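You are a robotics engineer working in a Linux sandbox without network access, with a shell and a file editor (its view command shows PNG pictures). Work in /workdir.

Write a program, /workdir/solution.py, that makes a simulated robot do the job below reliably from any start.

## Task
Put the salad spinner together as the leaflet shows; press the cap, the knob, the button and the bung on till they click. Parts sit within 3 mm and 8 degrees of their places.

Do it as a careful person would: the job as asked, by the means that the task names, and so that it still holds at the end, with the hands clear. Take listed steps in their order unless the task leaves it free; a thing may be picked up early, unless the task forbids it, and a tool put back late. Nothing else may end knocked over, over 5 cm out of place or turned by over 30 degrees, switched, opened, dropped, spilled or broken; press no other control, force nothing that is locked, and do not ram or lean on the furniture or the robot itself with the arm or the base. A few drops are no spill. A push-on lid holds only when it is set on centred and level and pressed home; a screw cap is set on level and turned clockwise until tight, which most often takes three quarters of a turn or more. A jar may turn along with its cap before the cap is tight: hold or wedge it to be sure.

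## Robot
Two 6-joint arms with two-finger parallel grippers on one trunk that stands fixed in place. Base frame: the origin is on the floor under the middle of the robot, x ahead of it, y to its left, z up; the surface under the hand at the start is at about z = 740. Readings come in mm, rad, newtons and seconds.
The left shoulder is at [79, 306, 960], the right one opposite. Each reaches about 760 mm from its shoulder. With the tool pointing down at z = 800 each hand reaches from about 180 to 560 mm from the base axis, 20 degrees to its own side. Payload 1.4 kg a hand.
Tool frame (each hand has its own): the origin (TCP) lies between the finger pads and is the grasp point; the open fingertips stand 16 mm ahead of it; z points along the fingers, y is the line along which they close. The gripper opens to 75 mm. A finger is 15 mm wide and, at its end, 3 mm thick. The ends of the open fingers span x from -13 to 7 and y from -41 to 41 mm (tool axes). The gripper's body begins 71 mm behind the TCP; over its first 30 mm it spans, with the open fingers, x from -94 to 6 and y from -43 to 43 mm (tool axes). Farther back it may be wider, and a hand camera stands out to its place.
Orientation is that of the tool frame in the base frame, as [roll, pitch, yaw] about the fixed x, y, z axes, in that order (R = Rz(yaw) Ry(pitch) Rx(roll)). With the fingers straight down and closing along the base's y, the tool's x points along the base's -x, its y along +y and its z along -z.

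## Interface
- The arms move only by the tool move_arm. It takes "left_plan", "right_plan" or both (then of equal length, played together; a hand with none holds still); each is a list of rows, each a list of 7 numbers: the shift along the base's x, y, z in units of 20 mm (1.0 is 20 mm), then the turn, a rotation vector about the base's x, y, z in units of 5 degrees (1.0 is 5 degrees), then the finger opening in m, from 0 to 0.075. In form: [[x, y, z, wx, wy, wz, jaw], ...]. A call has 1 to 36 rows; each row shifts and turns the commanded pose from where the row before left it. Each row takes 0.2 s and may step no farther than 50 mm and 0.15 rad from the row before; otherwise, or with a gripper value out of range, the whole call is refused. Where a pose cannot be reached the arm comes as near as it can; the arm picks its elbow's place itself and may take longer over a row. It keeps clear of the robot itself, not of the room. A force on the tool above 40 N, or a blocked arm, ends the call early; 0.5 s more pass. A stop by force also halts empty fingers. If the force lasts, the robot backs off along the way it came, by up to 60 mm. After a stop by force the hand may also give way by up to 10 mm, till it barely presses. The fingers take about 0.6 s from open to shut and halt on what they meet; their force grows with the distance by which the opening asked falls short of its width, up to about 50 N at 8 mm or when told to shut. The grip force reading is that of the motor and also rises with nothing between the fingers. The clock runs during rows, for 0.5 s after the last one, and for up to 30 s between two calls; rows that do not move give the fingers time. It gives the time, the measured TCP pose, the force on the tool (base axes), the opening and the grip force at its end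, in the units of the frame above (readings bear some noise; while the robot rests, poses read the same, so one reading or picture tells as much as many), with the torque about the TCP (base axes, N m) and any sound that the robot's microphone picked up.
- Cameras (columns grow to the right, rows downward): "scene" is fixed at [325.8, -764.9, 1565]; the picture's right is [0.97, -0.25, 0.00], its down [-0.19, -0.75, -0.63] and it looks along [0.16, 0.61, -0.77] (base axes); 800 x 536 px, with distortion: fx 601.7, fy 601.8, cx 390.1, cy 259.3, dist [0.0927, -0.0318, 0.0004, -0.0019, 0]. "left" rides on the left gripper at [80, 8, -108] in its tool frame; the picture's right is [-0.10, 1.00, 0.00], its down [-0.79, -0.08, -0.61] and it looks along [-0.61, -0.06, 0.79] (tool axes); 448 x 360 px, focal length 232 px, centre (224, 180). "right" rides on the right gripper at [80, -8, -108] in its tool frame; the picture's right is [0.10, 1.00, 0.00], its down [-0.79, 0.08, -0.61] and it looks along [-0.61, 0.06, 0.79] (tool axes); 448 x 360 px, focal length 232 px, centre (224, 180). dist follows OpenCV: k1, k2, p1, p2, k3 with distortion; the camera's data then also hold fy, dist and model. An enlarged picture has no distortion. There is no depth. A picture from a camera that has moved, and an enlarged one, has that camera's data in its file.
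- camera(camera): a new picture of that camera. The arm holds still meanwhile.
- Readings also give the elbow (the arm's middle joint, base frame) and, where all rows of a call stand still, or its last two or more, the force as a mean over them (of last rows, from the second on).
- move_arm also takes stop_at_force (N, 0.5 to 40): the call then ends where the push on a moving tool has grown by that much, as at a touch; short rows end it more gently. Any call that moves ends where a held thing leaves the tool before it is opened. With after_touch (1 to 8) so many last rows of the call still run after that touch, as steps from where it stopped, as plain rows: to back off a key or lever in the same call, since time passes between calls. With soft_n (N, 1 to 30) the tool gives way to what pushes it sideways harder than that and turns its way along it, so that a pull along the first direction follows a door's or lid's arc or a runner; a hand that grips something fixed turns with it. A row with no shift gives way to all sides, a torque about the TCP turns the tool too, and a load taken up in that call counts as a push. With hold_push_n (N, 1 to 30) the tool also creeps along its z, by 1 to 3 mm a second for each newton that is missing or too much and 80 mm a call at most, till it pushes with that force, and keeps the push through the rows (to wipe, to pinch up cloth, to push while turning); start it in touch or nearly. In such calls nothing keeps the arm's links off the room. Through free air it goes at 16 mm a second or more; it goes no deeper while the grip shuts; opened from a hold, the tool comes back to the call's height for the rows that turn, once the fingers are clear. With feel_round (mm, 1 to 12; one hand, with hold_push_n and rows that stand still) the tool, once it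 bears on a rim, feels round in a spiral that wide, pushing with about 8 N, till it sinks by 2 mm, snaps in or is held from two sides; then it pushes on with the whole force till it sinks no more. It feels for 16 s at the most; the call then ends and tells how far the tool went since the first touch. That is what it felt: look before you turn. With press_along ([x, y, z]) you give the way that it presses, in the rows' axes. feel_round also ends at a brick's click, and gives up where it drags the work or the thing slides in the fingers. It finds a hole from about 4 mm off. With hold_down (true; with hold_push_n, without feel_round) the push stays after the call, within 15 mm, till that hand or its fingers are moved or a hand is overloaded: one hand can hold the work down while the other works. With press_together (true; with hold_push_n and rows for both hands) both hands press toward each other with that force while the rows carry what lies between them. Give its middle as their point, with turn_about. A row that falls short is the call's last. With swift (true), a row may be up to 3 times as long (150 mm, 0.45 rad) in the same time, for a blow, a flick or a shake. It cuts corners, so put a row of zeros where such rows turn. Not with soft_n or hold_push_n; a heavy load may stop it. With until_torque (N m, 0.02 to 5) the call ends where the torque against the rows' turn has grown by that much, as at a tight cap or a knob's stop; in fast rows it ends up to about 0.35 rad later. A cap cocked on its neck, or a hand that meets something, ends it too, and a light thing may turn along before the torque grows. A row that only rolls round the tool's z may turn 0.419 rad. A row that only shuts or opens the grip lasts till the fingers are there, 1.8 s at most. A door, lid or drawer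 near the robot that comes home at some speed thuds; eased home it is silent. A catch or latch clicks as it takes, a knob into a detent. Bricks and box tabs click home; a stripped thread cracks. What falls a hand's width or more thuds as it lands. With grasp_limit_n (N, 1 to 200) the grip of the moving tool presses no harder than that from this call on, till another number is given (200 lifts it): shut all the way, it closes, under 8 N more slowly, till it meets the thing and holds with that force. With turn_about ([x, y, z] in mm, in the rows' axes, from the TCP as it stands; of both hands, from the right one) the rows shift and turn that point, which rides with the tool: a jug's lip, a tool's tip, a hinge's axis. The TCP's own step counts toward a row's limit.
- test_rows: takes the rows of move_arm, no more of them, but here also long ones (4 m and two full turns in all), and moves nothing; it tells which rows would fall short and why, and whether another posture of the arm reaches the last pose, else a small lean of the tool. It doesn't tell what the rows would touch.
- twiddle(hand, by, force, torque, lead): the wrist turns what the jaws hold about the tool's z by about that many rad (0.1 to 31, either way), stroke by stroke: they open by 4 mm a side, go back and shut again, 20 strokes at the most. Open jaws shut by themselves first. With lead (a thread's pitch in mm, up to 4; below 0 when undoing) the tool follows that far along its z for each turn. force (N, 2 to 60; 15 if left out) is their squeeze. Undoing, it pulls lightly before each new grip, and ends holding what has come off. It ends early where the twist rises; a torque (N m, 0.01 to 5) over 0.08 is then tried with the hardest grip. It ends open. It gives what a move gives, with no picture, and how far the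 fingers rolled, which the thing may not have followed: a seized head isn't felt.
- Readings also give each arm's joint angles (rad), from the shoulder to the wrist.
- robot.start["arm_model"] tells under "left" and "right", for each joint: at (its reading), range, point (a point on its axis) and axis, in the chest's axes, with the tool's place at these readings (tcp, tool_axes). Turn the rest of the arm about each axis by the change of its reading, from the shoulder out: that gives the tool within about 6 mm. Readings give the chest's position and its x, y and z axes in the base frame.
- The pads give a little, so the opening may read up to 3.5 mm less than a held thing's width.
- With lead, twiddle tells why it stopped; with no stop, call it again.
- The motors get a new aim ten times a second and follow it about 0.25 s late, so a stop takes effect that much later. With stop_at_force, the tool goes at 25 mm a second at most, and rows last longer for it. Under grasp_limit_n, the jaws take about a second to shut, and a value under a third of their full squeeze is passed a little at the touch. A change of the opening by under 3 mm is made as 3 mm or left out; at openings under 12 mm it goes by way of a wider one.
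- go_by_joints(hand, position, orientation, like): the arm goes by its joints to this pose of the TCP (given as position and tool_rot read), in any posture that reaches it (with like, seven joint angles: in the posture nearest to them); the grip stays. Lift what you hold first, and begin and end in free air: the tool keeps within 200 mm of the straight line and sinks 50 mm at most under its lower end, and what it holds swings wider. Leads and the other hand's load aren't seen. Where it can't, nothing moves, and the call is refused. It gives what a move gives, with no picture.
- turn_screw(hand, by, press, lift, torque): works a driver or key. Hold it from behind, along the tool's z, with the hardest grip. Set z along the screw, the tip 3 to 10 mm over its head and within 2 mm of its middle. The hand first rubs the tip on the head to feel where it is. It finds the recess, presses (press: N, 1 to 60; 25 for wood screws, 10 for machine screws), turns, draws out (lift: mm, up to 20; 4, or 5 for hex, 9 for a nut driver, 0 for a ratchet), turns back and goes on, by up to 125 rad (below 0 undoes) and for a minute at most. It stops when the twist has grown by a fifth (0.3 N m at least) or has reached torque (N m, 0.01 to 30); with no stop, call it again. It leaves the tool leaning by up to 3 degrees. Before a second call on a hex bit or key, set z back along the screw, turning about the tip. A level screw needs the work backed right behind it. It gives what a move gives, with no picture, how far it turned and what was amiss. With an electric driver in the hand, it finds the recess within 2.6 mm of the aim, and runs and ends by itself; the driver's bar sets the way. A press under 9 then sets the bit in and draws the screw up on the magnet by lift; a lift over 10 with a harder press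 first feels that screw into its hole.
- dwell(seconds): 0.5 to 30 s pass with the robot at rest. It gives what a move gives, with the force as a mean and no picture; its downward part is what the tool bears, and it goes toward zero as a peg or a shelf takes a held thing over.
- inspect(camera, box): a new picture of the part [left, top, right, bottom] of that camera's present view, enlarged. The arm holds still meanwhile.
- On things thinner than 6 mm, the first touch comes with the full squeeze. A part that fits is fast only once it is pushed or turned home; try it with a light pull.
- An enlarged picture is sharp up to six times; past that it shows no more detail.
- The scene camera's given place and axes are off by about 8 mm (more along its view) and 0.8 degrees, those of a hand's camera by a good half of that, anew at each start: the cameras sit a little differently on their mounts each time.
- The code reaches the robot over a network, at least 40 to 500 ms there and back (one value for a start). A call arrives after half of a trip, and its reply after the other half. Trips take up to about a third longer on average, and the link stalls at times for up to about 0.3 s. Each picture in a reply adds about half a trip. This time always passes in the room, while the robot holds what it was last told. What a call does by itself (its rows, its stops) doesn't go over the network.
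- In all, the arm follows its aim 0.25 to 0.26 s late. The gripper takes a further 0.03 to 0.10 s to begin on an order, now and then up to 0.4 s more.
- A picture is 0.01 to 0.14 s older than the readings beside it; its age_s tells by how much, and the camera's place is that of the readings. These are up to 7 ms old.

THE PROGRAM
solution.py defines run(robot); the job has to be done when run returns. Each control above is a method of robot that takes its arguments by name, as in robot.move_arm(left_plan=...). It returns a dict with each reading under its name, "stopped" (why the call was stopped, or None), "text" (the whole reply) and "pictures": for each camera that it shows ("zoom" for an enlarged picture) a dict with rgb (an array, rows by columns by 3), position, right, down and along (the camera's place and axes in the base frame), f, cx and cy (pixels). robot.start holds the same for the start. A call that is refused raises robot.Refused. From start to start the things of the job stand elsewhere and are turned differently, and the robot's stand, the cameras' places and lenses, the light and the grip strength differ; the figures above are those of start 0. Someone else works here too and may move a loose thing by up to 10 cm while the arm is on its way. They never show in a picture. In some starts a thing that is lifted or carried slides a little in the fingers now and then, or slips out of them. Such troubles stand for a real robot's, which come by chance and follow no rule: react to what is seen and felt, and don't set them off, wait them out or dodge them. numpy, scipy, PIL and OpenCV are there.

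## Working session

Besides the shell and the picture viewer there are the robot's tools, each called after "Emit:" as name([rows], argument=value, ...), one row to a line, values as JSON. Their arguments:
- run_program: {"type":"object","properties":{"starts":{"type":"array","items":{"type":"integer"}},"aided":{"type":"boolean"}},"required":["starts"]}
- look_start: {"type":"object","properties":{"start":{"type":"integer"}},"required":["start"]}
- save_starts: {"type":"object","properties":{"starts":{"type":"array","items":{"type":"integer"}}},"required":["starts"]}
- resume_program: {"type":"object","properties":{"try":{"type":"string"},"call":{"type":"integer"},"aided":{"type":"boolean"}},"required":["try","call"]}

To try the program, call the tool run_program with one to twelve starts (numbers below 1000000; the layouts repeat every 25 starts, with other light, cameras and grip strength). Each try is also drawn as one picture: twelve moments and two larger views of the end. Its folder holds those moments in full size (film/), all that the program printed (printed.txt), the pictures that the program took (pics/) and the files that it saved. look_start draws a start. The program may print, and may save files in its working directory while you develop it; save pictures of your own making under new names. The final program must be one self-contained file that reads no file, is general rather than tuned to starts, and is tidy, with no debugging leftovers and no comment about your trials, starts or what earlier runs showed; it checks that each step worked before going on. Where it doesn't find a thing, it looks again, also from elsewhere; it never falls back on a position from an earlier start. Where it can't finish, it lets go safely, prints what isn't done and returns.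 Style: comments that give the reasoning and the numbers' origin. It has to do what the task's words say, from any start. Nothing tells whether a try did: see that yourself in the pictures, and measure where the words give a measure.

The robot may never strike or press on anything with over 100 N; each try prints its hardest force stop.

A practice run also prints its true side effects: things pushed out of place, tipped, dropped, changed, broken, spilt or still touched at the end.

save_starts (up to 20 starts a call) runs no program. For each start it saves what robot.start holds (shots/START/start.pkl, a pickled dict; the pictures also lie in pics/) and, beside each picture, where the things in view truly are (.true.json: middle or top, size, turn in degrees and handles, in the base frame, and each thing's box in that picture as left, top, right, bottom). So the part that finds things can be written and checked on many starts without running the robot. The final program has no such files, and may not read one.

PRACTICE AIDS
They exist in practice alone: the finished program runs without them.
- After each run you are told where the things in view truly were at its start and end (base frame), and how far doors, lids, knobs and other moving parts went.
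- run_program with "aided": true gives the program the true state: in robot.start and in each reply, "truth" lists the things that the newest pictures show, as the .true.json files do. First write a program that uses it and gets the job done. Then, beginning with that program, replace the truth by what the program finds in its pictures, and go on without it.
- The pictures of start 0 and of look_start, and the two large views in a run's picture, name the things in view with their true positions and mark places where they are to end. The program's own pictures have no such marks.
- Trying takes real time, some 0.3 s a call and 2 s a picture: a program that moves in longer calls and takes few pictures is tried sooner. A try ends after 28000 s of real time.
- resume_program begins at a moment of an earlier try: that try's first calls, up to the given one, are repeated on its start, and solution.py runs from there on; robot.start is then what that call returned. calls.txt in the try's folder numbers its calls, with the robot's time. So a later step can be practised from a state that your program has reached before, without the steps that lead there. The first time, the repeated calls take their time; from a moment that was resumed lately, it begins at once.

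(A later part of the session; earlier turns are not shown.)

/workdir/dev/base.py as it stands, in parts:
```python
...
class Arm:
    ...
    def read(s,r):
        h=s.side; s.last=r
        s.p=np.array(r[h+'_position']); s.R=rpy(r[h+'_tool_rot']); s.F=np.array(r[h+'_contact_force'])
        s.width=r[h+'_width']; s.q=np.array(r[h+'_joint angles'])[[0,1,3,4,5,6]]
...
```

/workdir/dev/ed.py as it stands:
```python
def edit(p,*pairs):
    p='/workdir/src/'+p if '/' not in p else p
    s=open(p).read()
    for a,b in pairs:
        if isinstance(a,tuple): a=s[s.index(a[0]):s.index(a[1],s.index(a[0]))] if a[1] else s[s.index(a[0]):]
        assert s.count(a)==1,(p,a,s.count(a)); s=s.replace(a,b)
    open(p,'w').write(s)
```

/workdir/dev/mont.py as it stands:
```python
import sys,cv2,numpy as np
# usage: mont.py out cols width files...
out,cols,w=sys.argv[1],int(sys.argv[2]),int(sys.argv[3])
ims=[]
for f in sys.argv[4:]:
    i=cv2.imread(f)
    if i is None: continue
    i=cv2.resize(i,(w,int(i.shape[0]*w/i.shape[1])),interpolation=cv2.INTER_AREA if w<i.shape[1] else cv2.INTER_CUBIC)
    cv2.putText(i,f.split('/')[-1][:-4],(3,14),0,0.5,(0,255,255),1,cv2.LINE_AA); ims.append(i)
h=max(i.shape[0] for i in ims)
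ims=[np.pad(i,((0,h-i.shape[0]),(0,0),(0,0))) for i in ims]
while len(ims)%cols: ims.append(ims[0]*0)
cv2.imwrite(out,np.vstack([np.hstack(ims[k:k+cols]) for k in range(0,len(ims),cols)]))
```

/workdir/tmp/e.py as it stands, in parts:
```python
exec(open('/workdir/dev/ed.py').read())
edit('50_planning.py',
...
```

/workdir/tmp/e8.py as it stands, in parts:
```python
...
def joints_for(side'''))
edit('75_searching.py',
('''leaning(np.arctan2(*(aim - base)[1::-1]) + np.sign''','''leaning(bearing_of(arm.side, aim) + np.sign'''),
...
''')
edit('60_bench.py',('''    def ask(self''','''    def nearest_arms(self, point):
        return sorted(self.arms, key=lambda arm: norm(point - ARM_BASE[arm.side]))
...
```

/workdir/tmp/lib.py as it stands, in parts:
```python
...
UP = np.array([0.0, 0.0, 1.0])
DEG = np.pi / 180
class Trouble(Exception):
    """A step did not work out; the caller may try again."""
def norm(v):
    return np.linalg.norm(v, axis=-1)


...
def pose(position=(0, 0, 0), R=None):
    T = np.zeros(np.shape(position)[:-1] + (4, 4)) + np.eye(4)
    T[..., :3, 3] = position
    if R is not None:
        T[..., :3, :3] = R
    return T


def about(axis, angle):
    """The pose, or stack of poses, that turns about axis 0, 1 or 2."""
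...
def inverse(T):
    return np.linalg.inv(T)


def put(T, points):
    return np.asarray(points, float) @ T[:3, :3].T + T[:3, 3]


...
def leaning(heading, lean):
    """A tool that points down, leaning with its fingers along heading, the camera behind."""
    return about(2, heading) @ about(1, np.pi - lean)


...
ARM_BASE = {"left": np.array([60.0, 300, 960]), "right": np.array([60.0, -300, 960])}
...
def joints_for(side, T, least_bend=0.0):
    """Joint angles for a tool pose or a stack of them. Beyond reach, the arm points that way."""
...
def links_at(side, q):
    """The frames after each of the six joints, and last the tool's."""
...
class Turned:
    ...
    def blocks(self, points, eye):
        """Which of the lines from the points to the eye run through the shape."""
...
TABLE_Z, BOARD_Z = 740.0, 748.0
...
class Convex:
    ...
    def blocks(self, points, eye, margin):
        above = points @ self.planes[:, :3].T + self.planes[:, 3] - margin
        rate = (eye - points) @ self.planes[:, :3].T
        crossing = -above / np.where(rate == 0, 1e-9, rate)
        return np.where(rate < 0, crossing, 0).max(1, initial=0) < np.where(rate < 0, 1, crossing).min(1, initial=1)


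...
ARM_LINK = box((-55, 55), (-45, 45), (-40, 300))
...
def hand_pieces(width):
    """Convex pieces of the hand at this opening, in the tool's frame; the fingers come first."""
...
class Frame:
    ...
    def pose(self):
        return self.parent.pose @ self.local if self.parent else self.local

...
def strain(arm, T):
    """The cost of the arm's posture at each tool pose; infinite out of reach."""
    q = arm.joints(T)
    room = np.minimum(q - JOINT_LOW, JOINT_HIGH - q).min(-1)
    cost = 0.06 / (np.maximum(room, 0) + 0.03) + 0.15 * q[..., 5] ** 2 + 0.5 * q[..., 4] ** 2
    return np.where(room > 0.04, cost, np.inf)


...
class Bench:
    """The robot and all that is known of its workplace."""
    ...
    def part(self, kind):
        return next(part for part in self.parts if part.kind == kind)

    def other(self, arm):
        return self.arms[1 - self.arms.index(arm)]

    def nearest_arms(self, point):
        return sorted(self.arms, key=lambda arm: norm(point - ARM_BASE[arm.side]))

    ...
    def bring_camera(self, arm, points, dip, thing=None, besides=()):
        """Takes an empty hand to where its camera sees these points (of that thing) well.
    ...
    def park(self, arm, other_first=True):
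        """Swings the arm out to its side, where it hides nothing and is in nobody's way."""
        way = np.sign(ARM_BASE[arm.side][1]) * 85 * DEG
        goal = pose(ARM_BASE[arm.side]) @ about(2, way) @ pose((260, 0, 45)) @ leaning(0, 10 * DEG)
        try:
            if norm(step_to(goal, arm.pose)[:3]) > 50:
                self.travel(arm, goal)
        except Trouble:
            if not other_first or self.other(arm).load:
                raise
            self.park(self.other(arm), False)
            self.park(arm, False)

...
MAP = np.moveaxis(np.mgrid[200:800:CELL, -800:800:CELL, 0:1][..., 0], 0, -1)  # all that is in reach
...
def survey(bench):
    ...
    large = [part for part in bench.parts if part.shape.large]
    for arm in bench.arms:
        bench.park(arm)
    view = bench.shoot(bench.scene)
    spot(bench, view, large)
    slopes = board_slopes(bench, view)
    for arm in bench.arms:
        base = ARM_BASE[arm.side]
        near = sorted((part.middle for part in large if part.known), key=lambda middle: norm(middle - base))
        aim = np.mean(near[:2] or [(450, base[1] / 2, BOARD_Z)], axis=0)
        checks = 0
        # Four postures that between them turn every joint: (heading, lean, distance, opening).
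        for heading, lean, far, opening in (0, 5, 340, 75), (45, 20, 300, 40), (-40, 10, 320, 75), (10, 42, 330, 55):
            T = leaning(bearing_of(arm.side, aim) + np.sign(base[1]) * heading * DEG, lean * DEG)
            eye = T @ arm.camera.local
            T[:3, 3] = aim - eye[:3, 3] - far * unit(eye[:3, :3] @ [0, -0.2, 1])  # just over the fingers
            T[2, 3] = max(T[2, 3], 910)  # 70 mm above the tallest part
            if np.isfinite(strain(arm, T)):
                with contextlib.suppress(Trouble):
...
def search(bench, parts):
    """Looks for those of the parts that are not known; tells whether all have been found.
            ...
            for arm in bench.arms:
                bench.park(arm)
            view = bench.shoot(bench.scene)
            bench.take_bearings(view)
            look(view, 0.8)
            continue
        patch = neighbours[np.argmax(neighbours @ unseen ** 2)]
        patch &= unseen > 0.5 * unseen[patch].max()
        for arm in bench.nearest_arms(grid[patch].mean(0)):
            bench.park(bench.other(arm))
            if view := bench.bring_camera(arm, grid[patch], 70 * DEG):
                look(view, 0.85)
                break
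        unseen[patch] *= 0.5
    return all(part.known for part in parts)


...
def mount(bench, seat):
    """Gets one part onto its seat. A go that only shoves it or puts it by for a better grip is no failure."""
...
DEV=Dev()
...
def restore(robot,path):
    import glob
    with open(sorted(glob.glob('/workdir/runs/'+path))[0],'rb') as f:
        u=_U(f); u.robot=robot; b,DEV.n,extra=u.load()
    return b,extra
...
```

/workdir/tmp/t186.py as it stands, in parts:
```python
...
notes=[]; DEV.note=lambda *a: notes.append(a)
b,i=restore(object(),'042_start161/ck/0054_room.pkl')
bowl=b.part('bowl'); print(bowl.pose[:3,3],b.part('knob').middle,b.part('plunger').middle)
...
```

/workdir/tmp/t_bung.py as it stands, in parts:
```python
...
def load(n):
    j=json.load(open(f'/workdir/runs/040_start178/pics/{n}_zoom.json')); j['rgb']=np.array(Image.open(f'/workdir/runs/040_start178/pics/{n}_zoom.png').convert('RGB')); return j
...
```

View /workdir/runs/045_start199/film.png

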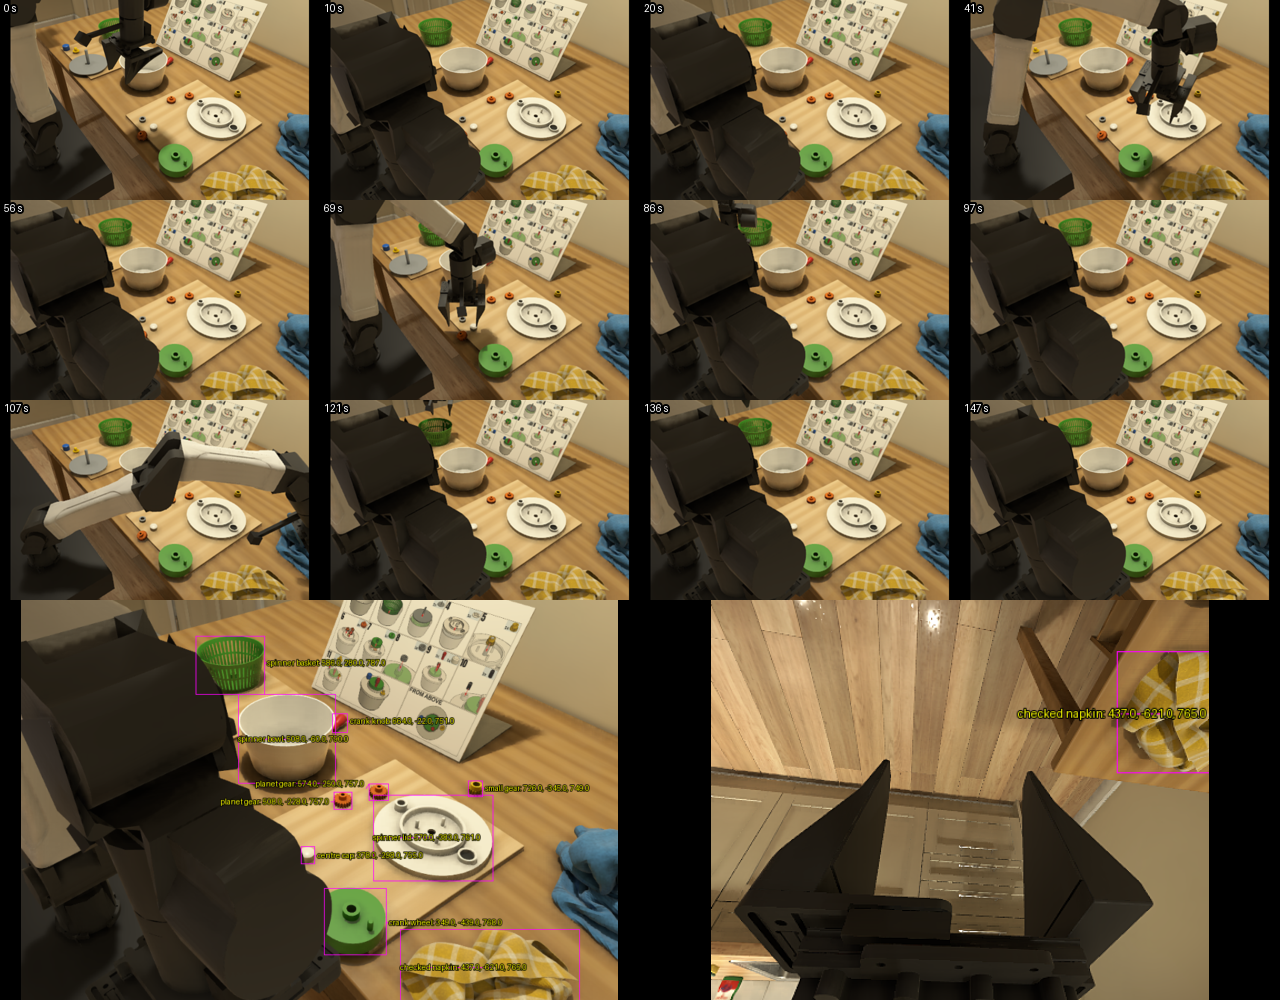

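```bash
cd /workdir; ls runs/045_start199/pics/*.png | sed 's/.*\///' | tr '\n' ' '; cat src/70_finding.py
```

```text
000_left.png 000_right.png 000_scene.png 006_scene.png 007_zoom.png 008_zoom.png 009_zoom.png 010_zoom.png 011_zoom.png 013_zoom.png 014_left.png 015_zoom.png 016_left.png 017_left.png 018_zoom.png 019_left.png 021_left.png 022_left.png 026_right.png 027_zoom.png 028_right.png 029_zoom.png 030_zoom.png 031_zoom.png 035_right.png 036_zoom.png 037_right.png 038_zoom.png 042_right.png 043_zoom.png 044_zoom.png 045_zoom.png 046_zoom.png 047_zoom.png 048_zoom.png 049_right.png 051_zoom.png 052_zoom.png 053_zoom.png 054_zoom.png 058_left.png 059_right.png 060_zoom.png 061_scene.png 062_zoom.png 063_zoom.png 064_zoom.png 065_zoom.png 069_right.png 070_right.png 071_right.png 078_left.png 079_left.png 082_left.png 086_left.png 087_zoom.png 095_right.png 099_scene.png 100_zoom.png 104_left.png 105_zoom.png 108_left.png 112_left.png 116_left.png 119_left.png 120_zoom.png 
# ======================================================================================
# Finding the boards and the parts: colour gives a clue, outline and edges give the pose
# ======================================================================================

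COLOURS = {"bowl": "white", "lid": "white", "plate": "white", "basket": "green", "wheel": "green",
           "knob": "red", "button": "blue", "planet": "orange", "sun": "yellow", "bung": "yellow",
           "cap": "white", "collar": "grey", "plunger": "black"}
DULL = "white", "grey", "black"  # the hands and the other parts show these too
CELL = 2.0  # mm to a cell of the table's map
MAP = np.moveaxis(np.mgrid[200:800:CELL, -800:800:CELL, 0:1][..., 0], 0, -1)  # all that is in reach


def ramp(x, low, high):
    return np.clip((x - low) / (high - low), 0, 1)


@functools.lru_cache(3)
def colours_in(view):
    """For each colour, how far each pixel has it. Tints are logarithms of ratios, which shade
    changes little, and are taken against the wood, which cancels the camera's cast. Each ramp
    spans the gap between a colour's tints and those of its neighbours in the cameras' pictures."""
    red, green, blue = np.log(cv2.GaussianBlur(view.rgb.astype(np.float32), (0, 0), 0.7) + 10).transpose(2, 0, 1)
    tints = np.dstack([red - green, green - blue, green])
    wood = np.all(np.abs(tints - (0.22, 0.46, 5)) < (0.14, 0.16, 1), axis=2)
    wood = np.median(tints[wood], axis=0) if wood.mean() > 0.05 else (0.22, 0.44, np.median(green))
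    redder, yellower, lighter = (tints - np.float32(wood)).transpose(2, 0, 1)
    neutral = 1 - ramp(np.abs(redder - 0.55 * yellower), 0.12, 0.25)
    crimson = ramp(0.45 * redder - yellower, 0.17, 0.32)
    return {
        "green": ramp(-redder, 0.15, 0.35) * ramp(yellower, -0.25, -0.1),
        "yellow": ramp(yellower - 2 * redder, 0.12, 0.35) * ramp(redder, -0.15, -0.05),
        "orange": ramp(redder - 0.5 * np.clip(yellower, 0, 0.35), 0.08, 0.18) * (1 - crimson),
        "red": ramp(redder, 0.2, 0.4) * crimson,
        "blue": ramp(-yellower, 0.42, 0.6),
        "white": ramp(-yellower, 0.05, 0.18) * ramp(yellower, -0.55, -0.42) * ramp(lighter, -0.9, -0.5) * neutral,
        "grey": ramp(-yellower - 0.12 * lighter, 0.08, 0.2) * ramp(yellower, -0.55, -0.42) * neutral,
        "black": ramp(-lighter - 2 * yellower, 1.0, 1.5) * ramp(yellower, -0.55, -0.42),
        "wood": ramp(yellower, -0.2, -0.12) * ramp(-yellower, -0.4, -0.25) * neutral,
        "board": lighter - 2 * redder,  # the boards are paler than the table
    }


def paint(canvas, pixels):
    cv2.fillConvexPoly(canvas, cv2.convexHull(np.int32(pixels * 16)), 1, cv2.LINE_8, 4)


def unexplained(bench, view, colour):
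    """Which pixels are not accounted for by known things that may show this colour."""
    things = [(part.pose, part.shape.hulls) for part in bench.parts
              if part.known and (colour in DULL or COLOURS[part.kind] == colour)]
    if colour in DULL:
        for arm in bench.arms:
            own = view.camera is arm.camera
            things.append((arm.pose, [piece.corners for piece in hand_pieces(round(arm.width))[:5 if own else None]]))
            things += [(T, [ARM_LINK.corners]) for T in links_at(arm.side, arm.q)[1:3] if not own]
    covered, back = np.zeros(view.rgb.shape[:2], np.uint8), inverse(view.camera.pose)
    for T, hulls in things:
        for hull in hulls:
            points = put(back @ T, hull)
            if points[:, 2].min() > 5:
                u = view.pixels(points)
                paint(covered, (u[:, None] + 2.5 * view.f / points[:, 2:, None] * SPINS[::6, :2, 0]).reshape(-1, 2))
    return np.float32(1 - covered)


def mapped(view, image, height):
    """The image laid out on the table's map, as if all in it were at this height."""
    back = inverse(view.camera.pose)
    K = np.array([[view.f, 0, view.centre[0]], [0, view.f, view.centre[1]], [0, 0, 1]])
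    H = np.c_[CELL * back[:3, 1], CELL * back[:3, 0], put(back, MAP[0, 0] + UP * height)]
    ahead = put(back, MAP + UP * height)[..., 2] > 20
    return cv2.warpPerspective(image, K @ H, MAP.shape[1::-1], flags=cv2.INTER_LINEAR | cv2.WARP_INVERSE_MAP) * ahead


def clues(bench, view, kind):
    """The points where a patch of the part's colour and size stands out, the likeliest first."""
    shape, colour = SHAPES[kind], COLOURS[kind]
    height, cells = BOARD_Z + shape.height / 2, shape.size / CELL
    free, tints = unexplained(bench, view, colour), colours_in(view)
    # The leaflet's drawings and the cloths have the colours too, but neither wood nor parts around them.
    ground = np.maximum(tints["wood"], 1 - unexplained(bench, view, "white"))
    patch, ground, valid = (mapped(view, image * free, height) for image in (tints[colour], ground, 1))
    inner, outer, ground, around = (cv2.GaussianBlur(image, (0, 0), share * cells) for image, share in
                                    ((patch, 0.45), (patch, 1.2), (ground, 1.2), (valid, 1.2)))
    score = (inner - outer / (around + 0.1)) * ramp(ground / (around + 0.01), 0.25, 0.55) * bench.in_area(MAP)
    peaks = (score > 0.13) & (score == cv2.dilate(score, np.ones((int(2 * cells) | 1,) * 2, np.uint8)))
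    return (MAP[peaks] + UP * height)[np.argsort(-score[peaks])]


def resting_tilts(kind):
    """The tilts at which a part can rest on level ground; a large one is taken to stand upright."""
    return np.radians([0] if SHAPES[kind].large else [0, *LYING.get(kind, [90]), 180])


def leaning_attitudes():
    """Against an edge or another thing, a part may rest any way: axes all round, 16 degrees apart."""
    n = np.arange(150) + 0.5
    return about(2, n * np.pi * (3 - np.sqrt(5))) @ about(1, np.arccos(1 - n / 75))


def best_spins(view, shape, T):
    """The three turns of T about its axis that lay the shape's edges on most contrast."""
    def contrast(T):
        M = inverse(view.camera.pose) @ T
        points = put(M, shape.edges(inverse(M)[:3, 3], 3)[0])
        u = np.int32(view.pixels(points[view.shows(points)]) + 0.5)
        return view.contrast[u[:, 1], u[:, 0]].sum() / len(points)
    return sorted(T @ SPINS, key=contrast)[:-4:-1]


class Sighting:
    """The likeliest pose of a part of this kind near a clue. `score` tells whether there is such a
    part at all; `rank` compares it with other poses and kinds."""

    def __init__(self, bench, view, kind, point):
        self.view, self.kind, self.shape = view, kind, SHAPES[kind]
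        self.rank, self.score, self.pose = 0.0, 0.0, None
        self.eye, self.back, self.hidden = view.camera.pose, inverse(view.camera.pose), bench.hider(view.camera)
        centre = put(self.back, point)
        # Cut off by the picture's border, a sheet of paper may look like a small part.
        if not view.shows(centre, 0 if self.shape.large else 1.2 * self.shape.size * view.f / max(centre[2], 20)):
            return
        # The outlines are compared on a small canvas, with 20 pixels to the part's size.
        self.scale, self.origin = 20 / self.shape.size * centre[2] / view.f, view.pixels(centre)
        free, colour = unexplained(bench, view, COLOURS[kind]), colours_in(view)[COLOURS[kind]]
        warp = np.c_[np.eye(2) * self.scale, 56 - self.origin * self.scale]
        self.free, self.colour = (cv2.warpAffine(cv2.GaussianBlur(image, (0, 0), 0.4 / self.scale), warp, (113, 113))
                                  for image in (free, free * colour))
        # The part's middle is on the line of sight, where that passes half its height above the ground.
        line = self.behind(self.origin, np.arange(900, TABLE_Z, -1.0))
        ground = bench.obstacles(bench.parts).floor(line) if self.shape.large else bench.ground(line)
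        self.ground = TABLE_Z if kind == "bowl" else ground[np.argmax(line[:, 2] - self.shape.middle[2] <= ground)]
        if self.shape.large:
            tried = self.likeliest(np.eye(4)[None], 1)
            if tried and kind in LEAFLET_YAW:  # only the edges tell the yaw
                tried = best_spins(view, self.shape, self.judge(tried[0])[2])
        else:
            lying = np.vstack([SPINS @ about(1, tilt) for tilt in resting_tilts(kind)[1:-1]])
            tried = (self.likeliest(about(1, [0, np.pi]), 2) + self.likeliest(lying, 4)
                     + self.likeliest(leaning_attitudes(), 5))
        if tried:
            best = max(map(self.judge, tried), key=lambda verdict: verdict[0])
            if not self.shape.large and kind not in REVERSIBLE:
                best = max(best, self.judge(best[2] @ self.shape.flip), key=lambda verdict: verdict[0])
            self.rank, self.score, self.pose = best

    @property
    def sure(self):
        """Outline and edges each score 1 at the most. Nothing else comes near a large part, though its
        own shadow takes some of its outline. A stain or a drawing may score 1.3 as a small part, and
        printed lines even more as a dull ring that is seen edge-on, which is a mere rectangle."""
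        if self.score < 1.4 or self.shape.large:
            return self.shape.large and self.score > 1.2
        edge_on = abs(unit(self.pose[:3, 3] - self.eye[:3, 3]) @ self.pose[:3, 2]) < 0.25
        return self.rank > (2.9 if edge_on and self.kind in ("cap", "collar") else 1.9)

    def likeliest(self, attitudes, count):
        """The poses in these attitudes that look most like the picture at a glance, no two alike."""
        guesses, chosen = [], []
        for R in attitudes[attitudes[:, 2, 2] > (-0.1 if self.kind in REVERSIBLE else -2), :3, :3]:
            overlap, shift = self.overlap(self.resting(R, self.origin), 20)
            if overlap > 0.3:
                T = self.resting(R, self.origin + shift / self.scale)
                guesses.append((overlap + self.glance(T), T))
        for _, T in sorted(guesses, key=lambda guess: -guess[0]):
            if all(T[:3, 2] @ other[:3, 2] < np.cos(20 * DEG) for other in chosen):
                chosen.append(T)
        return chosen[:count]

    def glance(self, T):
        """How well the edges at T run along those of the picture, blurred till a gear's teeth merge."""
        M = self.back @ T
        points, tangents, _ = self.shape.edges(inverse(M)[:3, 3], self.shape.size / 8)
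        u, ahead = (self.view.pixels(put(M, at)) for at in (points, points + tangents))
        return self.view.agreement(u[None], unit(ahead - u)[:, ::-1] * [1, -1], 1.2 / self.scale)[0]

    def judge(self, T):
        """Fits the part's edges from this guess; gives the rank, the score and the pose."""
        steady = np.abs(tilt_of(T) - resting_tilts(self.kind)).min() < 1.5 * DEG
        tilt, aside = 3 if self.shape.large else 0.7 if steady else 10, 0.2 * self.shape.size
        A = both(self.back[:3, :3]) @ lever(-T[:3, :3] @ self.shape.middle)
        cov = A @ np.diag(spread((aside, aside, 5), (tilt, tilt, 8)) ** 2) @ A.T
        fit = Fit(self.view, self.shape, self.back @ T, cov, self.hidden, starts=1)
        T = self.eye @ fit.pose
        score = fit.match * (fit.count >= 14) + self.overlap(T, 1)[0] + 0.05 * steady
        # An upright cap's edges are all there in the picture of one that is upside down, so a pose
        # also gains by the length of the edges that it explains.
        explained = (fit.match - 0.45) * fit.length / (2 * np.pi * self.shape.size)
        rank = score + explained + self.glance(T) / 2 + 0.15 * steady
        DEV.hyp(self.kind, T, fit, score, rank)  # dev
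        return rank, score, T

    def behind(self, pixel, heights):
        """The points at these heights on the pixel's line of sight."""
        ray = self.eye[:3, :3] @ np.r_[(pixel - self.view.centre) / self.view.f, 1]
        return self.eye[:3, 3] + np.multiply.outer(heights - self.eye[2, 3], ray / ray[2])

    def resting(self, R, pixel):
        """The pose in this attitude that rests on the ground with its middle behind the pixel."""
        low = ((self.shape.cloud - self.shape.middle) @ R[2]).min()
        return pose(self.behind(pixel, self.ground - low) - R @ self.shape.middle, R)

    def overlap(self, T, slack):
        """How well the outline at T covers the colour and no more, at its best shift."""
        inside = np.zeros((113 - 2 * slack,) * 2, np.uint8)
        for hull in self.shape.hulls:
            paint(inside, (self.view.pixels(put(self.back @ T, hull)) - self.origin) * self.scale + 56 - slack)
        rim = cv2.dilate(inside, cv2.getStructuringElement(cv2.MORPH_ELLIPSE, (13, 13))) - inside
        covered, seen, spilt = (cv2.matchTemplate(image, np.float32(mask), cv2.TM_CCORR) for image, mask in
                                ((self.colour, inside), (self.free, inside), (self.colour, rim)))
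        share = covered / (np.maximum(seen, 0.7 * inside.sum()) + spilt + 1)
        _, best, _, at = cv2.minMaxLoc(share)
        return best, np.array(at) - slack


def settle(bench, part):
    """Learns from the part's lying on something: how high it is, and at which tilt it rests."""
    T, J = part.frame()
    points, large = put(T, part.shape.cloud), part.shape.large
    foot = points[points[:, 2] < points[:, 2].min() + (4 if large else 9)]
    foot = (foot[::3, None] + (3 if large else 5) * SPINS[::9, :3, 0]).reshape(-1, 3)  # the edges' places are in doubt
    under = bench.obstacles(bench.parts).floor(foot) if large else bench.ground(foot + 7 * UP)
    under = np.array([TABLE_Z]) if part.kind == "bowl" else under
    flat = np.ptp(under) < 0.5
    # Across an edge a part may rest at any tilt; if it looks steady all the same, it is on the
    # upper or the lower side, whichever has most of its foot.
    rest, hinge = min(resting_tilts(part.kind), key=lambda tilt: abs(tilt - tilt_of(T))), unit(np.cross(UP, T[:3, 2]))
    info, turn = np.zeros((6, 6)), (rest - tilt_of(T)) * hinge
    if norm(turn) < (10 if flat else 3.5) * DEG:
        sure = flat or large and np.mean(under == under.max()) > 0.7
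        level = np.sin(rest) < 0.1
        info[2, 2] = (3.5 if not sure else 0.3 if level else 0.7) ** -2
        fixed = np.diag([1, 1, 0]) if level else np.outer(hinge, hinge)  # the turns that resting rules out
        info[3:, 3:] = fixed / (DEG * (0.15 if sure and level else 1.5)) ** 2
        ground = np.median(under)
    else:
        info[2, 2], ground, turn = (1.5 + np.ptp(under) / 2) ** -2, under.mean(), 0 * turn
        part.doubt(spread(1, 2 if large else 4))  # one view may mistake a tilt
    J = lever(part.middle - T[:3, 3]) @ J
    sink = part.middle[2] + ((points - part.middle) @ rotation(turn)[2]).min() - ground
    if sink < 5 + 3 * np.sqrt(J[2] @ bench.belief.cov @ J[2]):  # else it hangs on a pin, or lies on another part
        bench.belief.learn(J, info, info @ np.r_[0, 0, -sink, turn])


def spot(bench, view, parts):
    """Looks for these parts in a view, and takes an enlarged picture of each clue."""
    for kind in COLOURS:
        if not any(part.kind == kind and not part.known for part in parts):
            continue
        for point in clues(bench, view, kind)[:6]:
            large = SHAPES[kind].large
            # Parts of one colour are told apart by their shapes.
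            rivals = {part.kind: part for part in parts if not part.known and part.shape.large == large
                      and (COLOURS[part.kind] == COLOURS[kind] or {COLOURS[part.kind], COLOURS[kind]} <= set(DULL))}
            if kind not in rivals:
                break
            close = bench.shoot(view.camera, point, SHAPES[kind].size + 25)
            best = max((Sighting(bench, close, rival, point) for rival in rivals), key=lambda sighting: sighting.rank)
            DEV.sighted(bench, close, kind, point, best)  # dev
            if best.sure:
                part = rivals[best.kind]
                part.reset(best.pose, spread(30, 8))
                part.known = bench.measure(close, part)
                if part.known and (part.kind == "bowl" or bench.boards[0].known):
                    settle(bench, part)


def board_slopes(bench, view):
    """How the wood gets paler along x and along y of the map; last, where the view shows that."""
    free = unexplained(bench, view, "white") * colours_in(view)["wood"]
    shade = cv2.GaussianBlur(mapped(view, colours_in(view)["board"], BOARD_Z), (0, 0), 1.2)
    valid = cv2.erode(mapped(view, free, BOARD_Z), np.ones((3, 3)))
    return np.array([np.tanh(cv2.Sobel(shade, -1, i, 1 - i) / 0.25) * valid for i in (0, 1)] + [valid])


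def find_boards(bench, slopes):
    """One board lies to either side of the bowl; each is paler than the table along its four edges."""
    offsets = MAP - bench.part("bowl").pose[:3, 3]
    for board, side in zip(bench.boards, (1, -1)):
        options = []
        for turn in about(2, np.arange(-8, 9, 1.0) * DEG):
            shape = np.zeros((241, 241), np.uint8)
            paint(shape, put(turn, np.array(BOARD.lines)[:, 0])[:, 1::-1] / CELL + 120)
            score = sum(cv2.filter2D(slopes[i] / (slopes[2] + 0.5), -1, cv2.Sobel(np.float32(shape), -1, i, 1 - i) / 8,
                                     borderType=cv2.BORDER_CONSTANT) for i in (0, 1))
            # The bowl stands on the table, so the board begins beyond its foot.
            score[(side * offsets[..., 1] < BOARD_HALF[1] + 55) | (norm(offsets[..., :2]) > 480)] = 0
            options.append((score.max(), len(options), pose(MAP.reshape(-1, 3)[score.argmax()] + UP * BOARD_Z) @ turn))
        DEV.note("board", max(options)[0] * CELL / (4 * BOARD_HALF.sum()), max(options)[2][:3, 3])  # dev
        board.reset(max(options)[2], spread((3, 3, 0.1), (0.05, 0.05, 0.8)))
        board.known = True
```

```bash
cd /workdir && python3 dev/mont.py tmp/m.png 7 220 runs/045_start199/pics/{000_scene,006_scene,007_zoom,008_zoom,009_zoom,010_zoom,011_zoom,013_zoom,014_left,015_zoom,016_left,017_left,018_zoom,019_left,021_left,022_left,026_right,028_right,029_zoom,030_zoom,031_zoom,037_right,038_zoom,042_right,043_zoom,044_zoom,049_right,051_zoom,058_left,059_right,060_zoom,061_scene,062_zoom,063_zoom,078_left,079_left,082_left,086_left,087_zoom,104_left,105_zoom,108_left,112_left,116_left,119_left,120_zoom}.png; cat runs/045_start199/pics/006_scene.json
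```

```text
{"position": [23.2, -778.0, 1383.0], "right": [0.7938, -0.6082, 0.0], "down": [-0.3884, -0.5069, -0.7695], "along": [0.468, 0.6109, -0.6386], "f": 725.5, "cx": 390.1, "cy": 259.3, "fy": 725.6, "dist": [0.0927, -0.0318, 0.0004, -0.0019, 0], "model": "radial", "age_s": 0.137}
```

View /workdir/tmp/m.png

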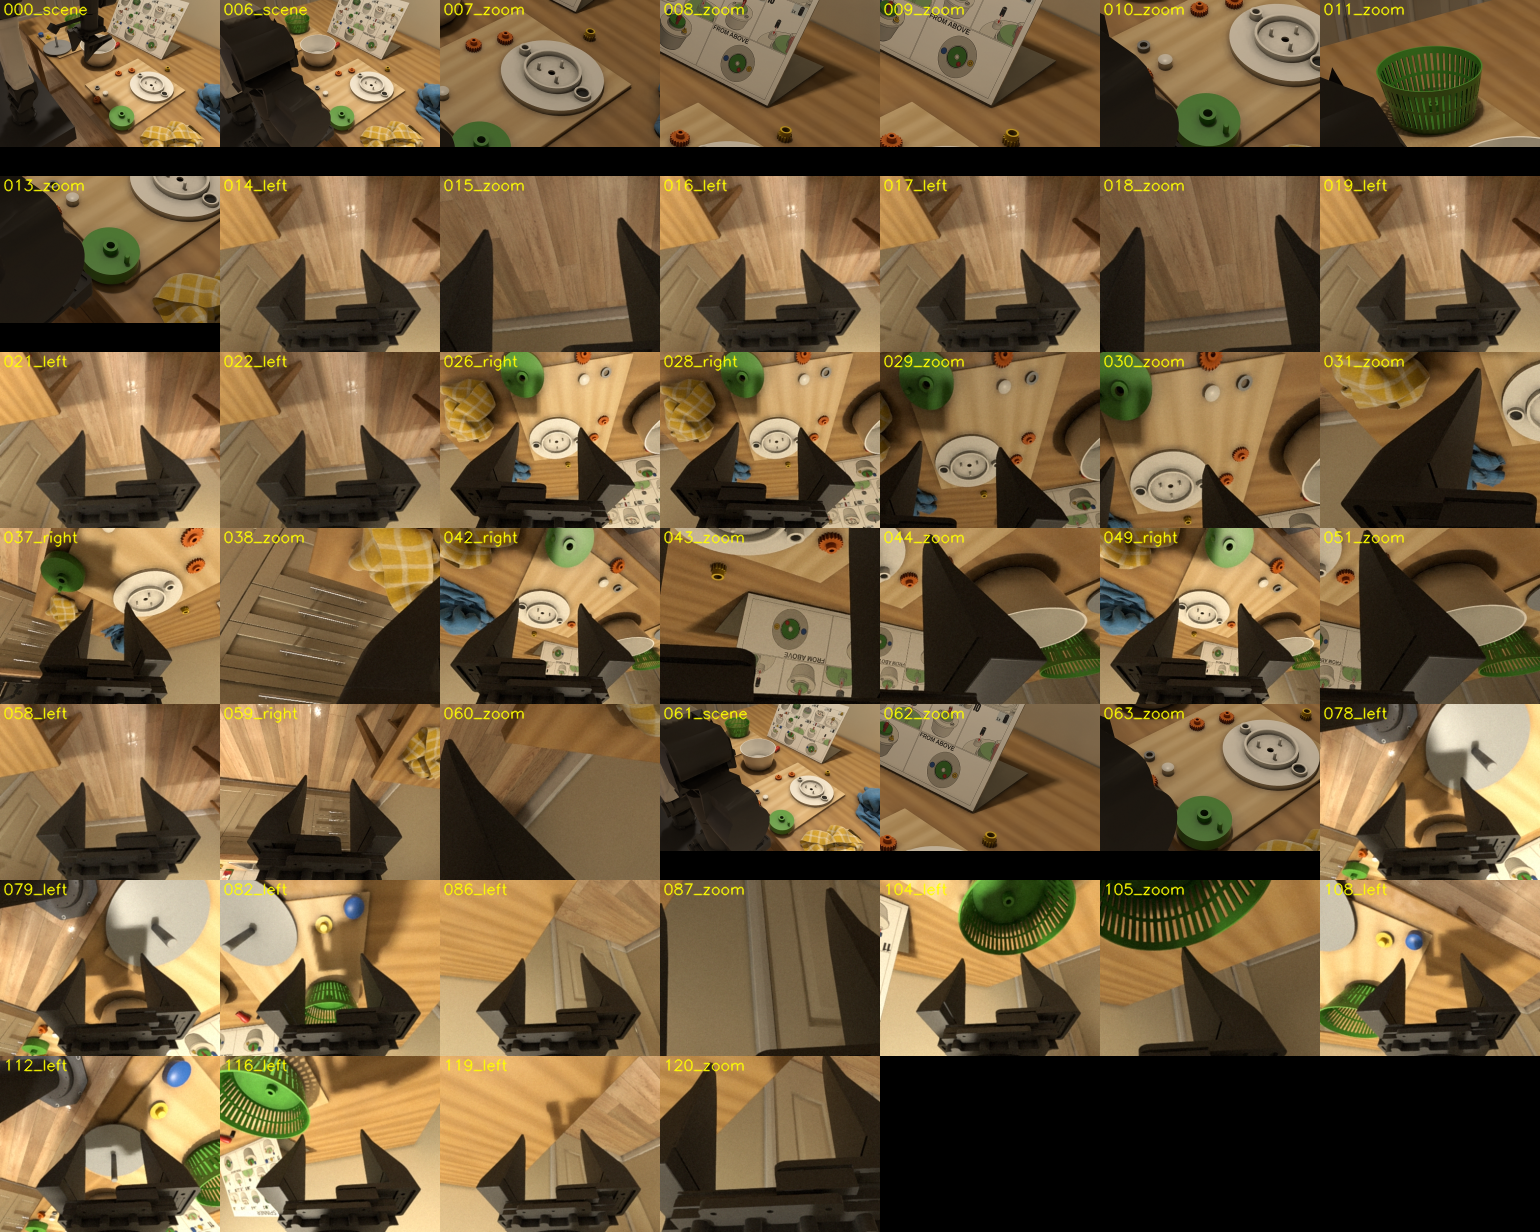

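```bash
cd /workdir && grep -n "ARM_LINK\|^def links_at\|JOINT_LOW *[=,]\|ARM_BASE *=" -A1 src/10_geometry.py src/20_shapes.py | head -50; sed -n '/^class Arm/,/^class /p' src/30_belief.py; cat > tmp/t189.py <<'EOF'
import sys,glob,json
exec(open('/workdir/tmp/lib.py').read()); DEV.quiet=True
cams={}
for f in glob.glob('/workdir/runs/*/pics/000_scene.json')+glob.glob('/workdir/shots/*/pics/*scene.json'):
    s=int(re.search(r'(?:start|shots/)(\d+)',f).group(1)); cams[s]=json.load(open(f))['position']
P=np.array(list(cams.values())); print(len(P),P.min(0),P.max(0))
for s in sorted(cams,key=lambda s:cams[s][0])[:14]: print(s,cams[s])
print([ (s,cams[s]) for s in cams if s%25==24])
print(np.histogram(P[:,1],8))
import pickle; pickle.dump(cams,open('/workdir/tmp/cams.pkl','wb'))
EOF
OMP_NUM_THREADS=1 timeout 100 python3 tmp/t189.py
```

```text
src/10_geometry.py:116:ARM_BASE = {"left": np.array([60.0, 300, 960]), "right": np.array([60.0, -300, 960])}
src/10_geometry.py-117-SHOULDER_OUT, UPPER_ARM, FOREARM, FOREARM_KINK, WRIST_LINK = 20.0, 264.0, 252.2, 0.2402, 74.0
--
src/10_geometry.py:120:JOINT_LOW = np.array([-2.0, -1.536, 0.28, -1.536, -1.3, -2.059])
src/10_geometry.py-121-JOINT_HIGH = np.array([2.0, 2.059, 2.81, 1.536, 1.3, 2.059])
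--
src/10_geometry.py:146:def links_at(side, q):
src/10_geometry.py-147-    """The frames after each of the six joints, and last the tool's."""
--
src/20_shapes.py:203:ARM_LINK = box((-55, 55), (-45, 45), (-40, 300))
src/20_shapes.py-204-# The space through which the hand's camera sees the pads.
class Arm:
    """An arm's readings, and the model of where its tool truly is.

    The truth differs from the readings by an offset in each joint, a sag that grows with
    the joint's lever arm, gear play, a shift of the arm's base, a shift of the fingers on
    the flange, and a small rest that changes as the arm travels. The sizes below are those
    that the hand cameras show when they look at the same things from many postures."""

    OFFSET, SAG, PLAY, BASE, FLANGE, REST = (slice(0, 6), slice(6, 12), slice(12, 18),
                                             slice(18, 21), slice(21, 24), slice(24, 30))
    BACKLASH = np.array([0.08, 0, 0, 0, 0.12, 0.07]) * DEG
    PLAY_SIGMA = np.array([0.04, 0.02, 0.02, 0.04, 0.06, 0.05]) * DEG
    REST_SIGMA = spread(0.7, 0.13)
    # Friction keeps each joint so far behind its aim, as the readings after small steps show. The
    # first three joints also slip by as much at random, so only half of their lag is made up for.
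    LAG, MADE_UP = np.array([1.2, 4.8, 3.3, 11, 8.6, 12]) / 1000, np.array([0.6, 0.6, 0.6, 1, 1, 1])

    def __init__(self, belief, side, start):
        self.belief, self.side, self.errors = belief, side, np.zeros(30)
        self.slot = belief.join(self, np.r_[
            np.array([0.4, 1, 1.7, 2.5, 1.2, 1.7]) * DEG, np.array([0, 0.6, 1.2, 0.8, 0.8, 0]) * DEG,
            self.PLAY_SIGMA, [9, 6, 6], [1, 0.7, 1], self.REST_SIGMA])
        self.read, self.load, self.lash, self.lag, self.aim = None, None, np.zeros(6), np.zeros(6), np.zeros(6)
        self.take_reading(start)
        self.jaw = 75.0  # the opening asked for
        # The hand cameras sit some 4 mm and 0.4 degrees off their stated mounts.
        self.camera = Camera(belief, side, start["pictures"][side], spread(4.5, 0.4), self)

    def take_reading(self, reply):
        self.width, self.force = reply[self.side + "_width"], np.array(reply[self.side + "_contact_force"])
        self.take_pose(pose(reply[self.side + "_position"],
                            Rotation.from_euler("xyz", reply[self.side + "_tool_rot"]).as_matrix()))

    def take_pose(self, read):
        q = joints_for(self.side, read)
        if self.read is not None:
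            self.lash = np.clip(self.lash - (q - self.q), -self.BACKLASH, self.BACKLASH)
            step = step_to(read, self.read)
            self.forget(self.PLAY, np.maximum(np.abs(q - self.q) - 0.001, 0) / 0.006, self.PLAY_SIGMA)
            self.forget(self.REST, np.full(6, norm(step[:3]) / 200 + norm(step[3:]) / 0.8), self.REST_SIGMA)
        self.read, self.q = read, q
        self.correct(0)

    def aims(self, poses):
        """The poses to ask for, so that the tool reads these: before a joint turns back, its aim
        has to cross the lag to the other side."""
        aims, last, q, extra, before = [], self.read, self.q, np.zeros(6), self.lag
        for T in poses:
            turn = joints_for(self.side, T) - q
            slack = np.where(np.abs(turn) > 0.001, np.sign(turn) * self.LAG - self.lag, 0) * self.MADE_UP
            self.lag, extra = np.clip(self.lag + slack + turn, -self.LAG, self.LAG), extra + slack
            aims += [nudged(end, joint_effects(self.side, at) @ extra) for end, at in ((last, q), (T, q + turn))]
            last, q = T, q + turn
        self.aim = q + before + extra
        return aims

    def review_lag(self):
        """After a short step, where the joints have got to tells as much of their lag as the forecast."""
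        self.lag = np.clip((self.lag + self.aim - self.q) / 2, -self.LAG, self.LAG)

    def forget(self, part, travel, sigma):
        keep = np.exp(-travel)
        self.errors[part] *= keep
        start = self.slot.start
        self.belief.fade(slice(start + part.start, start + part.stop), keep, sigma * np.sqrt(1 - keep ** 2))

    def loosen(self, share=1.0):
        """Allows that the tool is farther off than the model has it, as under a push."""
        self.belief.fade(slice(self.slot.start + self.REST.start, self.slot.stop), 1.0, 3 * share * self.REST_SIGMA)

    def correct(self, step):
        self.errors += step
        self.effects = joint_effects(self.side, self.q)
        # Lever arms of the hand's weight, which acts near the wrist, in units of its reach.
        weight = lever(self.read[:3, :3] @ [-30, 0, -120]) @ self.effects
        self.levers = weight[2] / [1, 400, 400, 120, 60, 1]
        e = self.errors
        self.bias = e[self.OFFSET] + e[self.SAG] * self.levers + e[self.PLAY] + self.lash
        self.pose = nudged(self.truly(self.q), e[self.REST])

    def truly(self, q):
        """The tool's true pose when the joints read q."""
        return pose(self.errors[self.BASE]) @ tool_at(self.side, q + self.bias) @ pose(self.errors[self.FLANGE])

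    def joints(self, T, least_bend=0.0):
        """The joints' readings at a true tool pose, or at a stack of them."""
        T = pose(-self.errors[self.BASE]) @ T @ pose(-self.errors[self.FLANGE])
        return joints_for(self.side, T, least_bend) - self.bias

    def frame(self):
        J = np.zeros((6, len(self.belief.cov)))
        J[:, self.slot] = np.c_[self.effects, self.effects * self.levers, self.effects, np.eye(6, 3),
                                both(self.pose[:3, :3])[:, :3], np.eye(6)]
        return self.pose, J
119 [-154.3 -986.7 1383. ] [ 434.9  902.9 2254. ]
156 [-154.3, 690.6, 1855.5]
62 [-148.9, 902.9, 2254.0]
140 [-62.9, -140.3, 2153.5]
4 [-18.1, 3.7, 1809.7]
154 [-6.0, 122.1, 1799.7]
185 [-1.5, 58.0, 2121.8]
177 [19.2, 22.0, 1796.7]
199 [23.2, -778.0, 1383.0]
29 [26.7, 22.6, 1825.2]
137 [33.5, 65.4, 1837.8]
194 [36.8, 70.2, 1796.9]
37 [51.1, -4.6, 1853.0]
77 [53.8, 34.5, 1809.3]
7 [57.8, -680.6, 1920.5]
[(124, [145.3, 76.8, 1830.6]), (199, [23.2, -778.0, 1383.0]), (74, [202.2, -853.9, 1383.6]), (24, [245.9, 28.6, 1863.5])]
(array([ 6,  6,  4,  4, 78, 13,  3,  5]), array([-986.7, -750.5, -514.3, -278.1,  -41.9,  194.3,  430.5,  666.7,  902.9]))
```

```bash
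cd /workdir && cat > tmp/t190.py <<'EOF'
import sys,glob,json,pickle
exec(open('/workdir/tmp/lib.py').read()); DEV.quiet=True
cams=pickle.load(open('/workdir/tmp/cams.pkl','rb'))
b,i=restore(object(),'042_start161/ck/0054_room.pkl')
grid=np.array([(x,y,800.) for x in range(300,701,50) for y in range(-450,551,50)])
def hid(arm,eye,h,r=260,z=45):
    way=np.sign(ARM_BASE[arm.side][1])*h*DEG
    goal=pose(ARM_BASE[arm.side])@about(2,way)@pose((r,0,z))@leaning(0,10*DEG)
    q=joints_for(arm.side,goal); hit=np.zeros(len(grid),bool)
    for T in links_at(arm.side,q)[1:3]:
        back=inverse(T); hit|=ARM_LINK.blocks(put(back,grid),put(back,eye),margin=5)
    back=inverse(goal)
    for piece in hand_pieces(75): hit|=piece.blocks(put(back,grid),put(back,eye),margin=2)
    return hit.mean(), float(strain(arm,goal))
for s in sorted(cams):
    for arm in b.arms:
        v=[hid(arm,np.array(cams[s]),h) for h in (85,108,60,45)]
        if v[0][0]>0.005: print(s,cams[s],arm.side,*[f'{x:.2f}' for x,_ in v],'strain',*[f'{x:.1f}' for _,x in v])
EOF
OMP_NUM_THREADS=1 timeout 200 python3 tmp/t190.py; sed -n '/^class Camera/,/^class \|^def /p' src/*.py | head -50
```

```text
62 [-148.9, 902.9, 2254.0] left 0.01 0.00 0.13 0.19 strain 0.2 0.4 0.2 0.2
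156 [-154.3, 690.6, 1855.5] left 0.14 0.02 0.31 0.37 strain 0.2 0.4 0.2 0.2
199 [23.2, -778.0, 1383.0] right 0.72 0.00 0.87 0.76 strain 0.2 0.5 0.2 0.2
class Camera(Frame):
    def __init__(self, belief, name, picture, sigma, arm=None):
        self.mount = inverse(arm.read) @ stated_pose(picture) if arm else stated_pose(picture)
        super().__init__(belief, self.mount, sigma, arm)
        self.name, self.f, self.centre = name, picture["f"], np.array([picture["cx"], picture["cy"]])
        self.extent = np.array(picture["rgb"].shape[1::-1])
        self.distortion = np.array(picture.get("dist", np.zeros(5)), float)


class Arm:
```

```bash
cd /workdir && python3 - <<'EOF'
exec(open('/workdir/dev/ed.py').read())
edit('60_bench.py',
('''        """Swings the arm out to its side, where it hides nothing and is in nobody's way."""
        way = np.sign(ARM_BASE[arm.side][1]) * 85 * DEG
        goal = pose(ARM_BASE[arm.side]) @ about(2, way) @ pose((260, 0, 45)) @ leaning(0, 10 * DEG)
''','''        """Swings the arm out to its side, where it is in nobody's way. If it would hide the table
        from the scene camera there, it swings on, nearly to the first joint's stop."""
        eye, table = self.scene.mount[:3, 3], MAP[50:250:25, 175:675:25].reshape(-1, 3) + UP * BOARD_Z
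        for way in np.sign(ARM_BASE[arm.side][1]) * np.radians([85, 108]):
            goal = pose(ARM_BASE[arm.side]) @ about(2, way) @ pose((260, 0, 45)) @ leaning(0, 10 * DEG)
            links = map(inverse, links_at(arm.side, joints_for(arm.side, goal))[1:3])
            if all(ARM_LINK.blocks(put(back, table), put(back, eye), margin=5).mean() < 0.1 for back in links):
                break
'''))
edit('75_searching.py',
('''        near = sorted((part.middle for part in large if part.known), key=lambda middle: norm(middle - base))
        aim = np.mean(near[:2] or [(450, base[1] / 2, BOARD_Z)], axis=0)
''','''        # It looks at the two nearest large parts; failing those, at its own half of the table.
        near = [part.middle for part in large if part.known and norm(part.middle - base) < 700]
        aim = np.mean([*sorted(near, key=lambda at: norm(at - base)), (400, base[1] / 2, BOARD_Z)][:2], axis=0)
'''),
('''        for arm in bench.nearest_arms(grid[patch].mean(0)):
            bench.park(bench.other(arm))
            if view := bench.bring_camera(arm, grid[patch], 70 * DEG):
''','''        # While a large part is missing, the hand keeps well above it, which also gets all of it into the picture.
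        above = 130 * UP * any(part.shape.large and not part.known for part in parts)
        for arm in bench.nearest_arms(grid[patch].mean(0)):
            bench.park(bench.other(arm))
            if view := bench.bring_camera(arm, grid[patch] + above, 70 * DEG):
'''))
EOF
cat > dev/surveyonly.py <<'EOF'
"""test: the survey alone, with the arms parked where they block the scene camera"""
_park=Bench.park
def _park2(self,arm,other_first=True):
    keep=self.scene.mount; self.scene.mount=pose((300,0,2500))
    try: return _park(self,arm,other_first)
    finally: self.scene.mount=keep
Bench.park=_park2
def move_bowl(bench): raise Trouble('test over')
EOF
grep -n "\.mount" src/*.py; python3 dev/build.py --lib; cat > tmp/t191.py <<'EOF'
import sys,pickle
exec(open('/workdir/tmp/lib.py').read()); DEV.quiet=True
cams=pickle.load(open('/workdir/tmp/cams.pkl','rb'))
b,i=restore(object(),'042_start161/ck/0054_room.pkl')
goals=[]; Bench.travel=lambda self,arm,goal,jaw=None: goals.append(goal)
for arm in b.arms: arm.pose=pose((400,0,1000))
t0=time.time()
for s in sorted(cams):
    b.scene.mount=pose(cams[s])
    for arm in b.arms:
        b.park(arm)
        if goals[-1][0,3]<50: print(s,arm.side,goals[-1][:3,3].round())
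print(time.time()-t0, MAP[50:250:25, 175:675:25].reshape(-1, 3)[[0,-1]])
EOF
OMP_NUM_THREADS=1 timeout 100 python3 tmp/t191.py; python3 dev/build.py dev/surveyonly.py
```

```text
src/30_belief.py:121:        self.mount = inverse(arm.read) @ stated_pose(picture) if arm else stated_pose(picture)
src/30_belief.py:122:        super().__init__(belief, self.mount, sigma, arm)
src/60_bench.py:57:                arm.take_pose(stated_pose(picture) @ inverse(arm.camera.mount))
src/60_bench.py:184:        eye, table = self.scene.mount[:3, 3], MAP[50:250:25, 175:675:25].reshape(-1, 3) + UP * BOARD_Z
/workdir/tmp/lib.py 2869 lines
156 left [ -20.  547. 1005.]
199 right [ -20. -547. 1005.]
0.08800077438354492 [[ 300. -450.    0.]
 [ 650.  500.    0.]]
/workdir/solution.py 2878 lines
```

Emit:
run_program(starts=[199], aided=true)

```text
start 199: the program ran to its end; ended at 216 s after 134 calls; force stops 0; side effects: none; picture: runs/046_start199/film.png
truly, at the start (base frame, mm): spinner bowl middle [508.0, -60.0, 790.0], turned -90.0 degrees; spinner basket middle [586.0, 280.0, 787.0], turned -90.0 degrees; drive plate middle [379.0, 161.0, 785.0], turned -101.0 degrees; spinner lid middle [570.0, -383.0, 761.0], turned -90.0 degrees; small gear middle [726.0, -345.0, 749.0], turned 67.0 degrees; planet gear middle [574.0, -250.0, 757.0], turned 27.0 degrees; planet gear middle [508.0, -228.0, 757.0], turned -90.0 degrees; planet gear middle [330.0, -301.0, 754.0], turned -128.0 degrees; crank wheel middle [349.0, -439.0, 768.0], turned -82.0 degrees; spacer collar middle [371.0, -246.0, 752.0], turned -40.0 degrees; centre cap middle [378.0, -298.0, 755.0], turned -90.0 degrees; crank knob middle [664.0, -22.0, 751.0], turned -160.0 degrees; brake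 button middle [358.0, 340.0, 759.0], turned 26.0 degrees; bung middle [382.0, 290.0, 759.0], turned -10.0 degrees; gear board middle [508.0, -338.0, 744.0], turned -90.0 degrees; basket board middle [508.0, 218.0, 744.0], turned -90.0 degrees
truly, at the end (base frame, mm): spinner bowl middle [508.0, -60.0, 790.0], turned -90.0 degrees; spinner basket middle [586.0, 280.0, 787.0], turned -90.0 degrees; drive plate middle [379.0, 161.0, 785.0], turned -101.0 degrees; spinner lid middle [570.0, -383.0, 761.0], turned -90.0 degrees; small gear middle [726.0, -345.0, 749.0], turned 67.0 degrees; planet gear middle [574.0, -250.0, 757.0], turned 27.0 degrees; planet gear middle [508.0, -228.0, 757.0], turned -90.0 degrees; planet gear middle [330.0, -301.0, 754.0], turned -128.0 degrees; crank wheel middle [349.0, -439.0, 768.0], turned -82.0 degrees; spacer collar middle [371.0, -246.0, 752.0], turned -40.0 degrees; centre cap middle [378.0, -298.0, 755.0], turned -90.0 degrees; crank knob middle [664.0, -22.0, 751.0], turned -160.0 degrees; checked napkin middle [437.0, -621.0, 765.0], its own corners [[418.0, -681.0, 741.0], [520.0, -610.0, 742.0], [496.0, -681.0, 787.0], [344.0, -635.0, 741.0]], 17% lying open
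Giving up: test over.
Not seen to be in place: basket, plate, lid, sun, planet, planet, planet, wheel, collar, cap, knob, plunger, button, bung.
```

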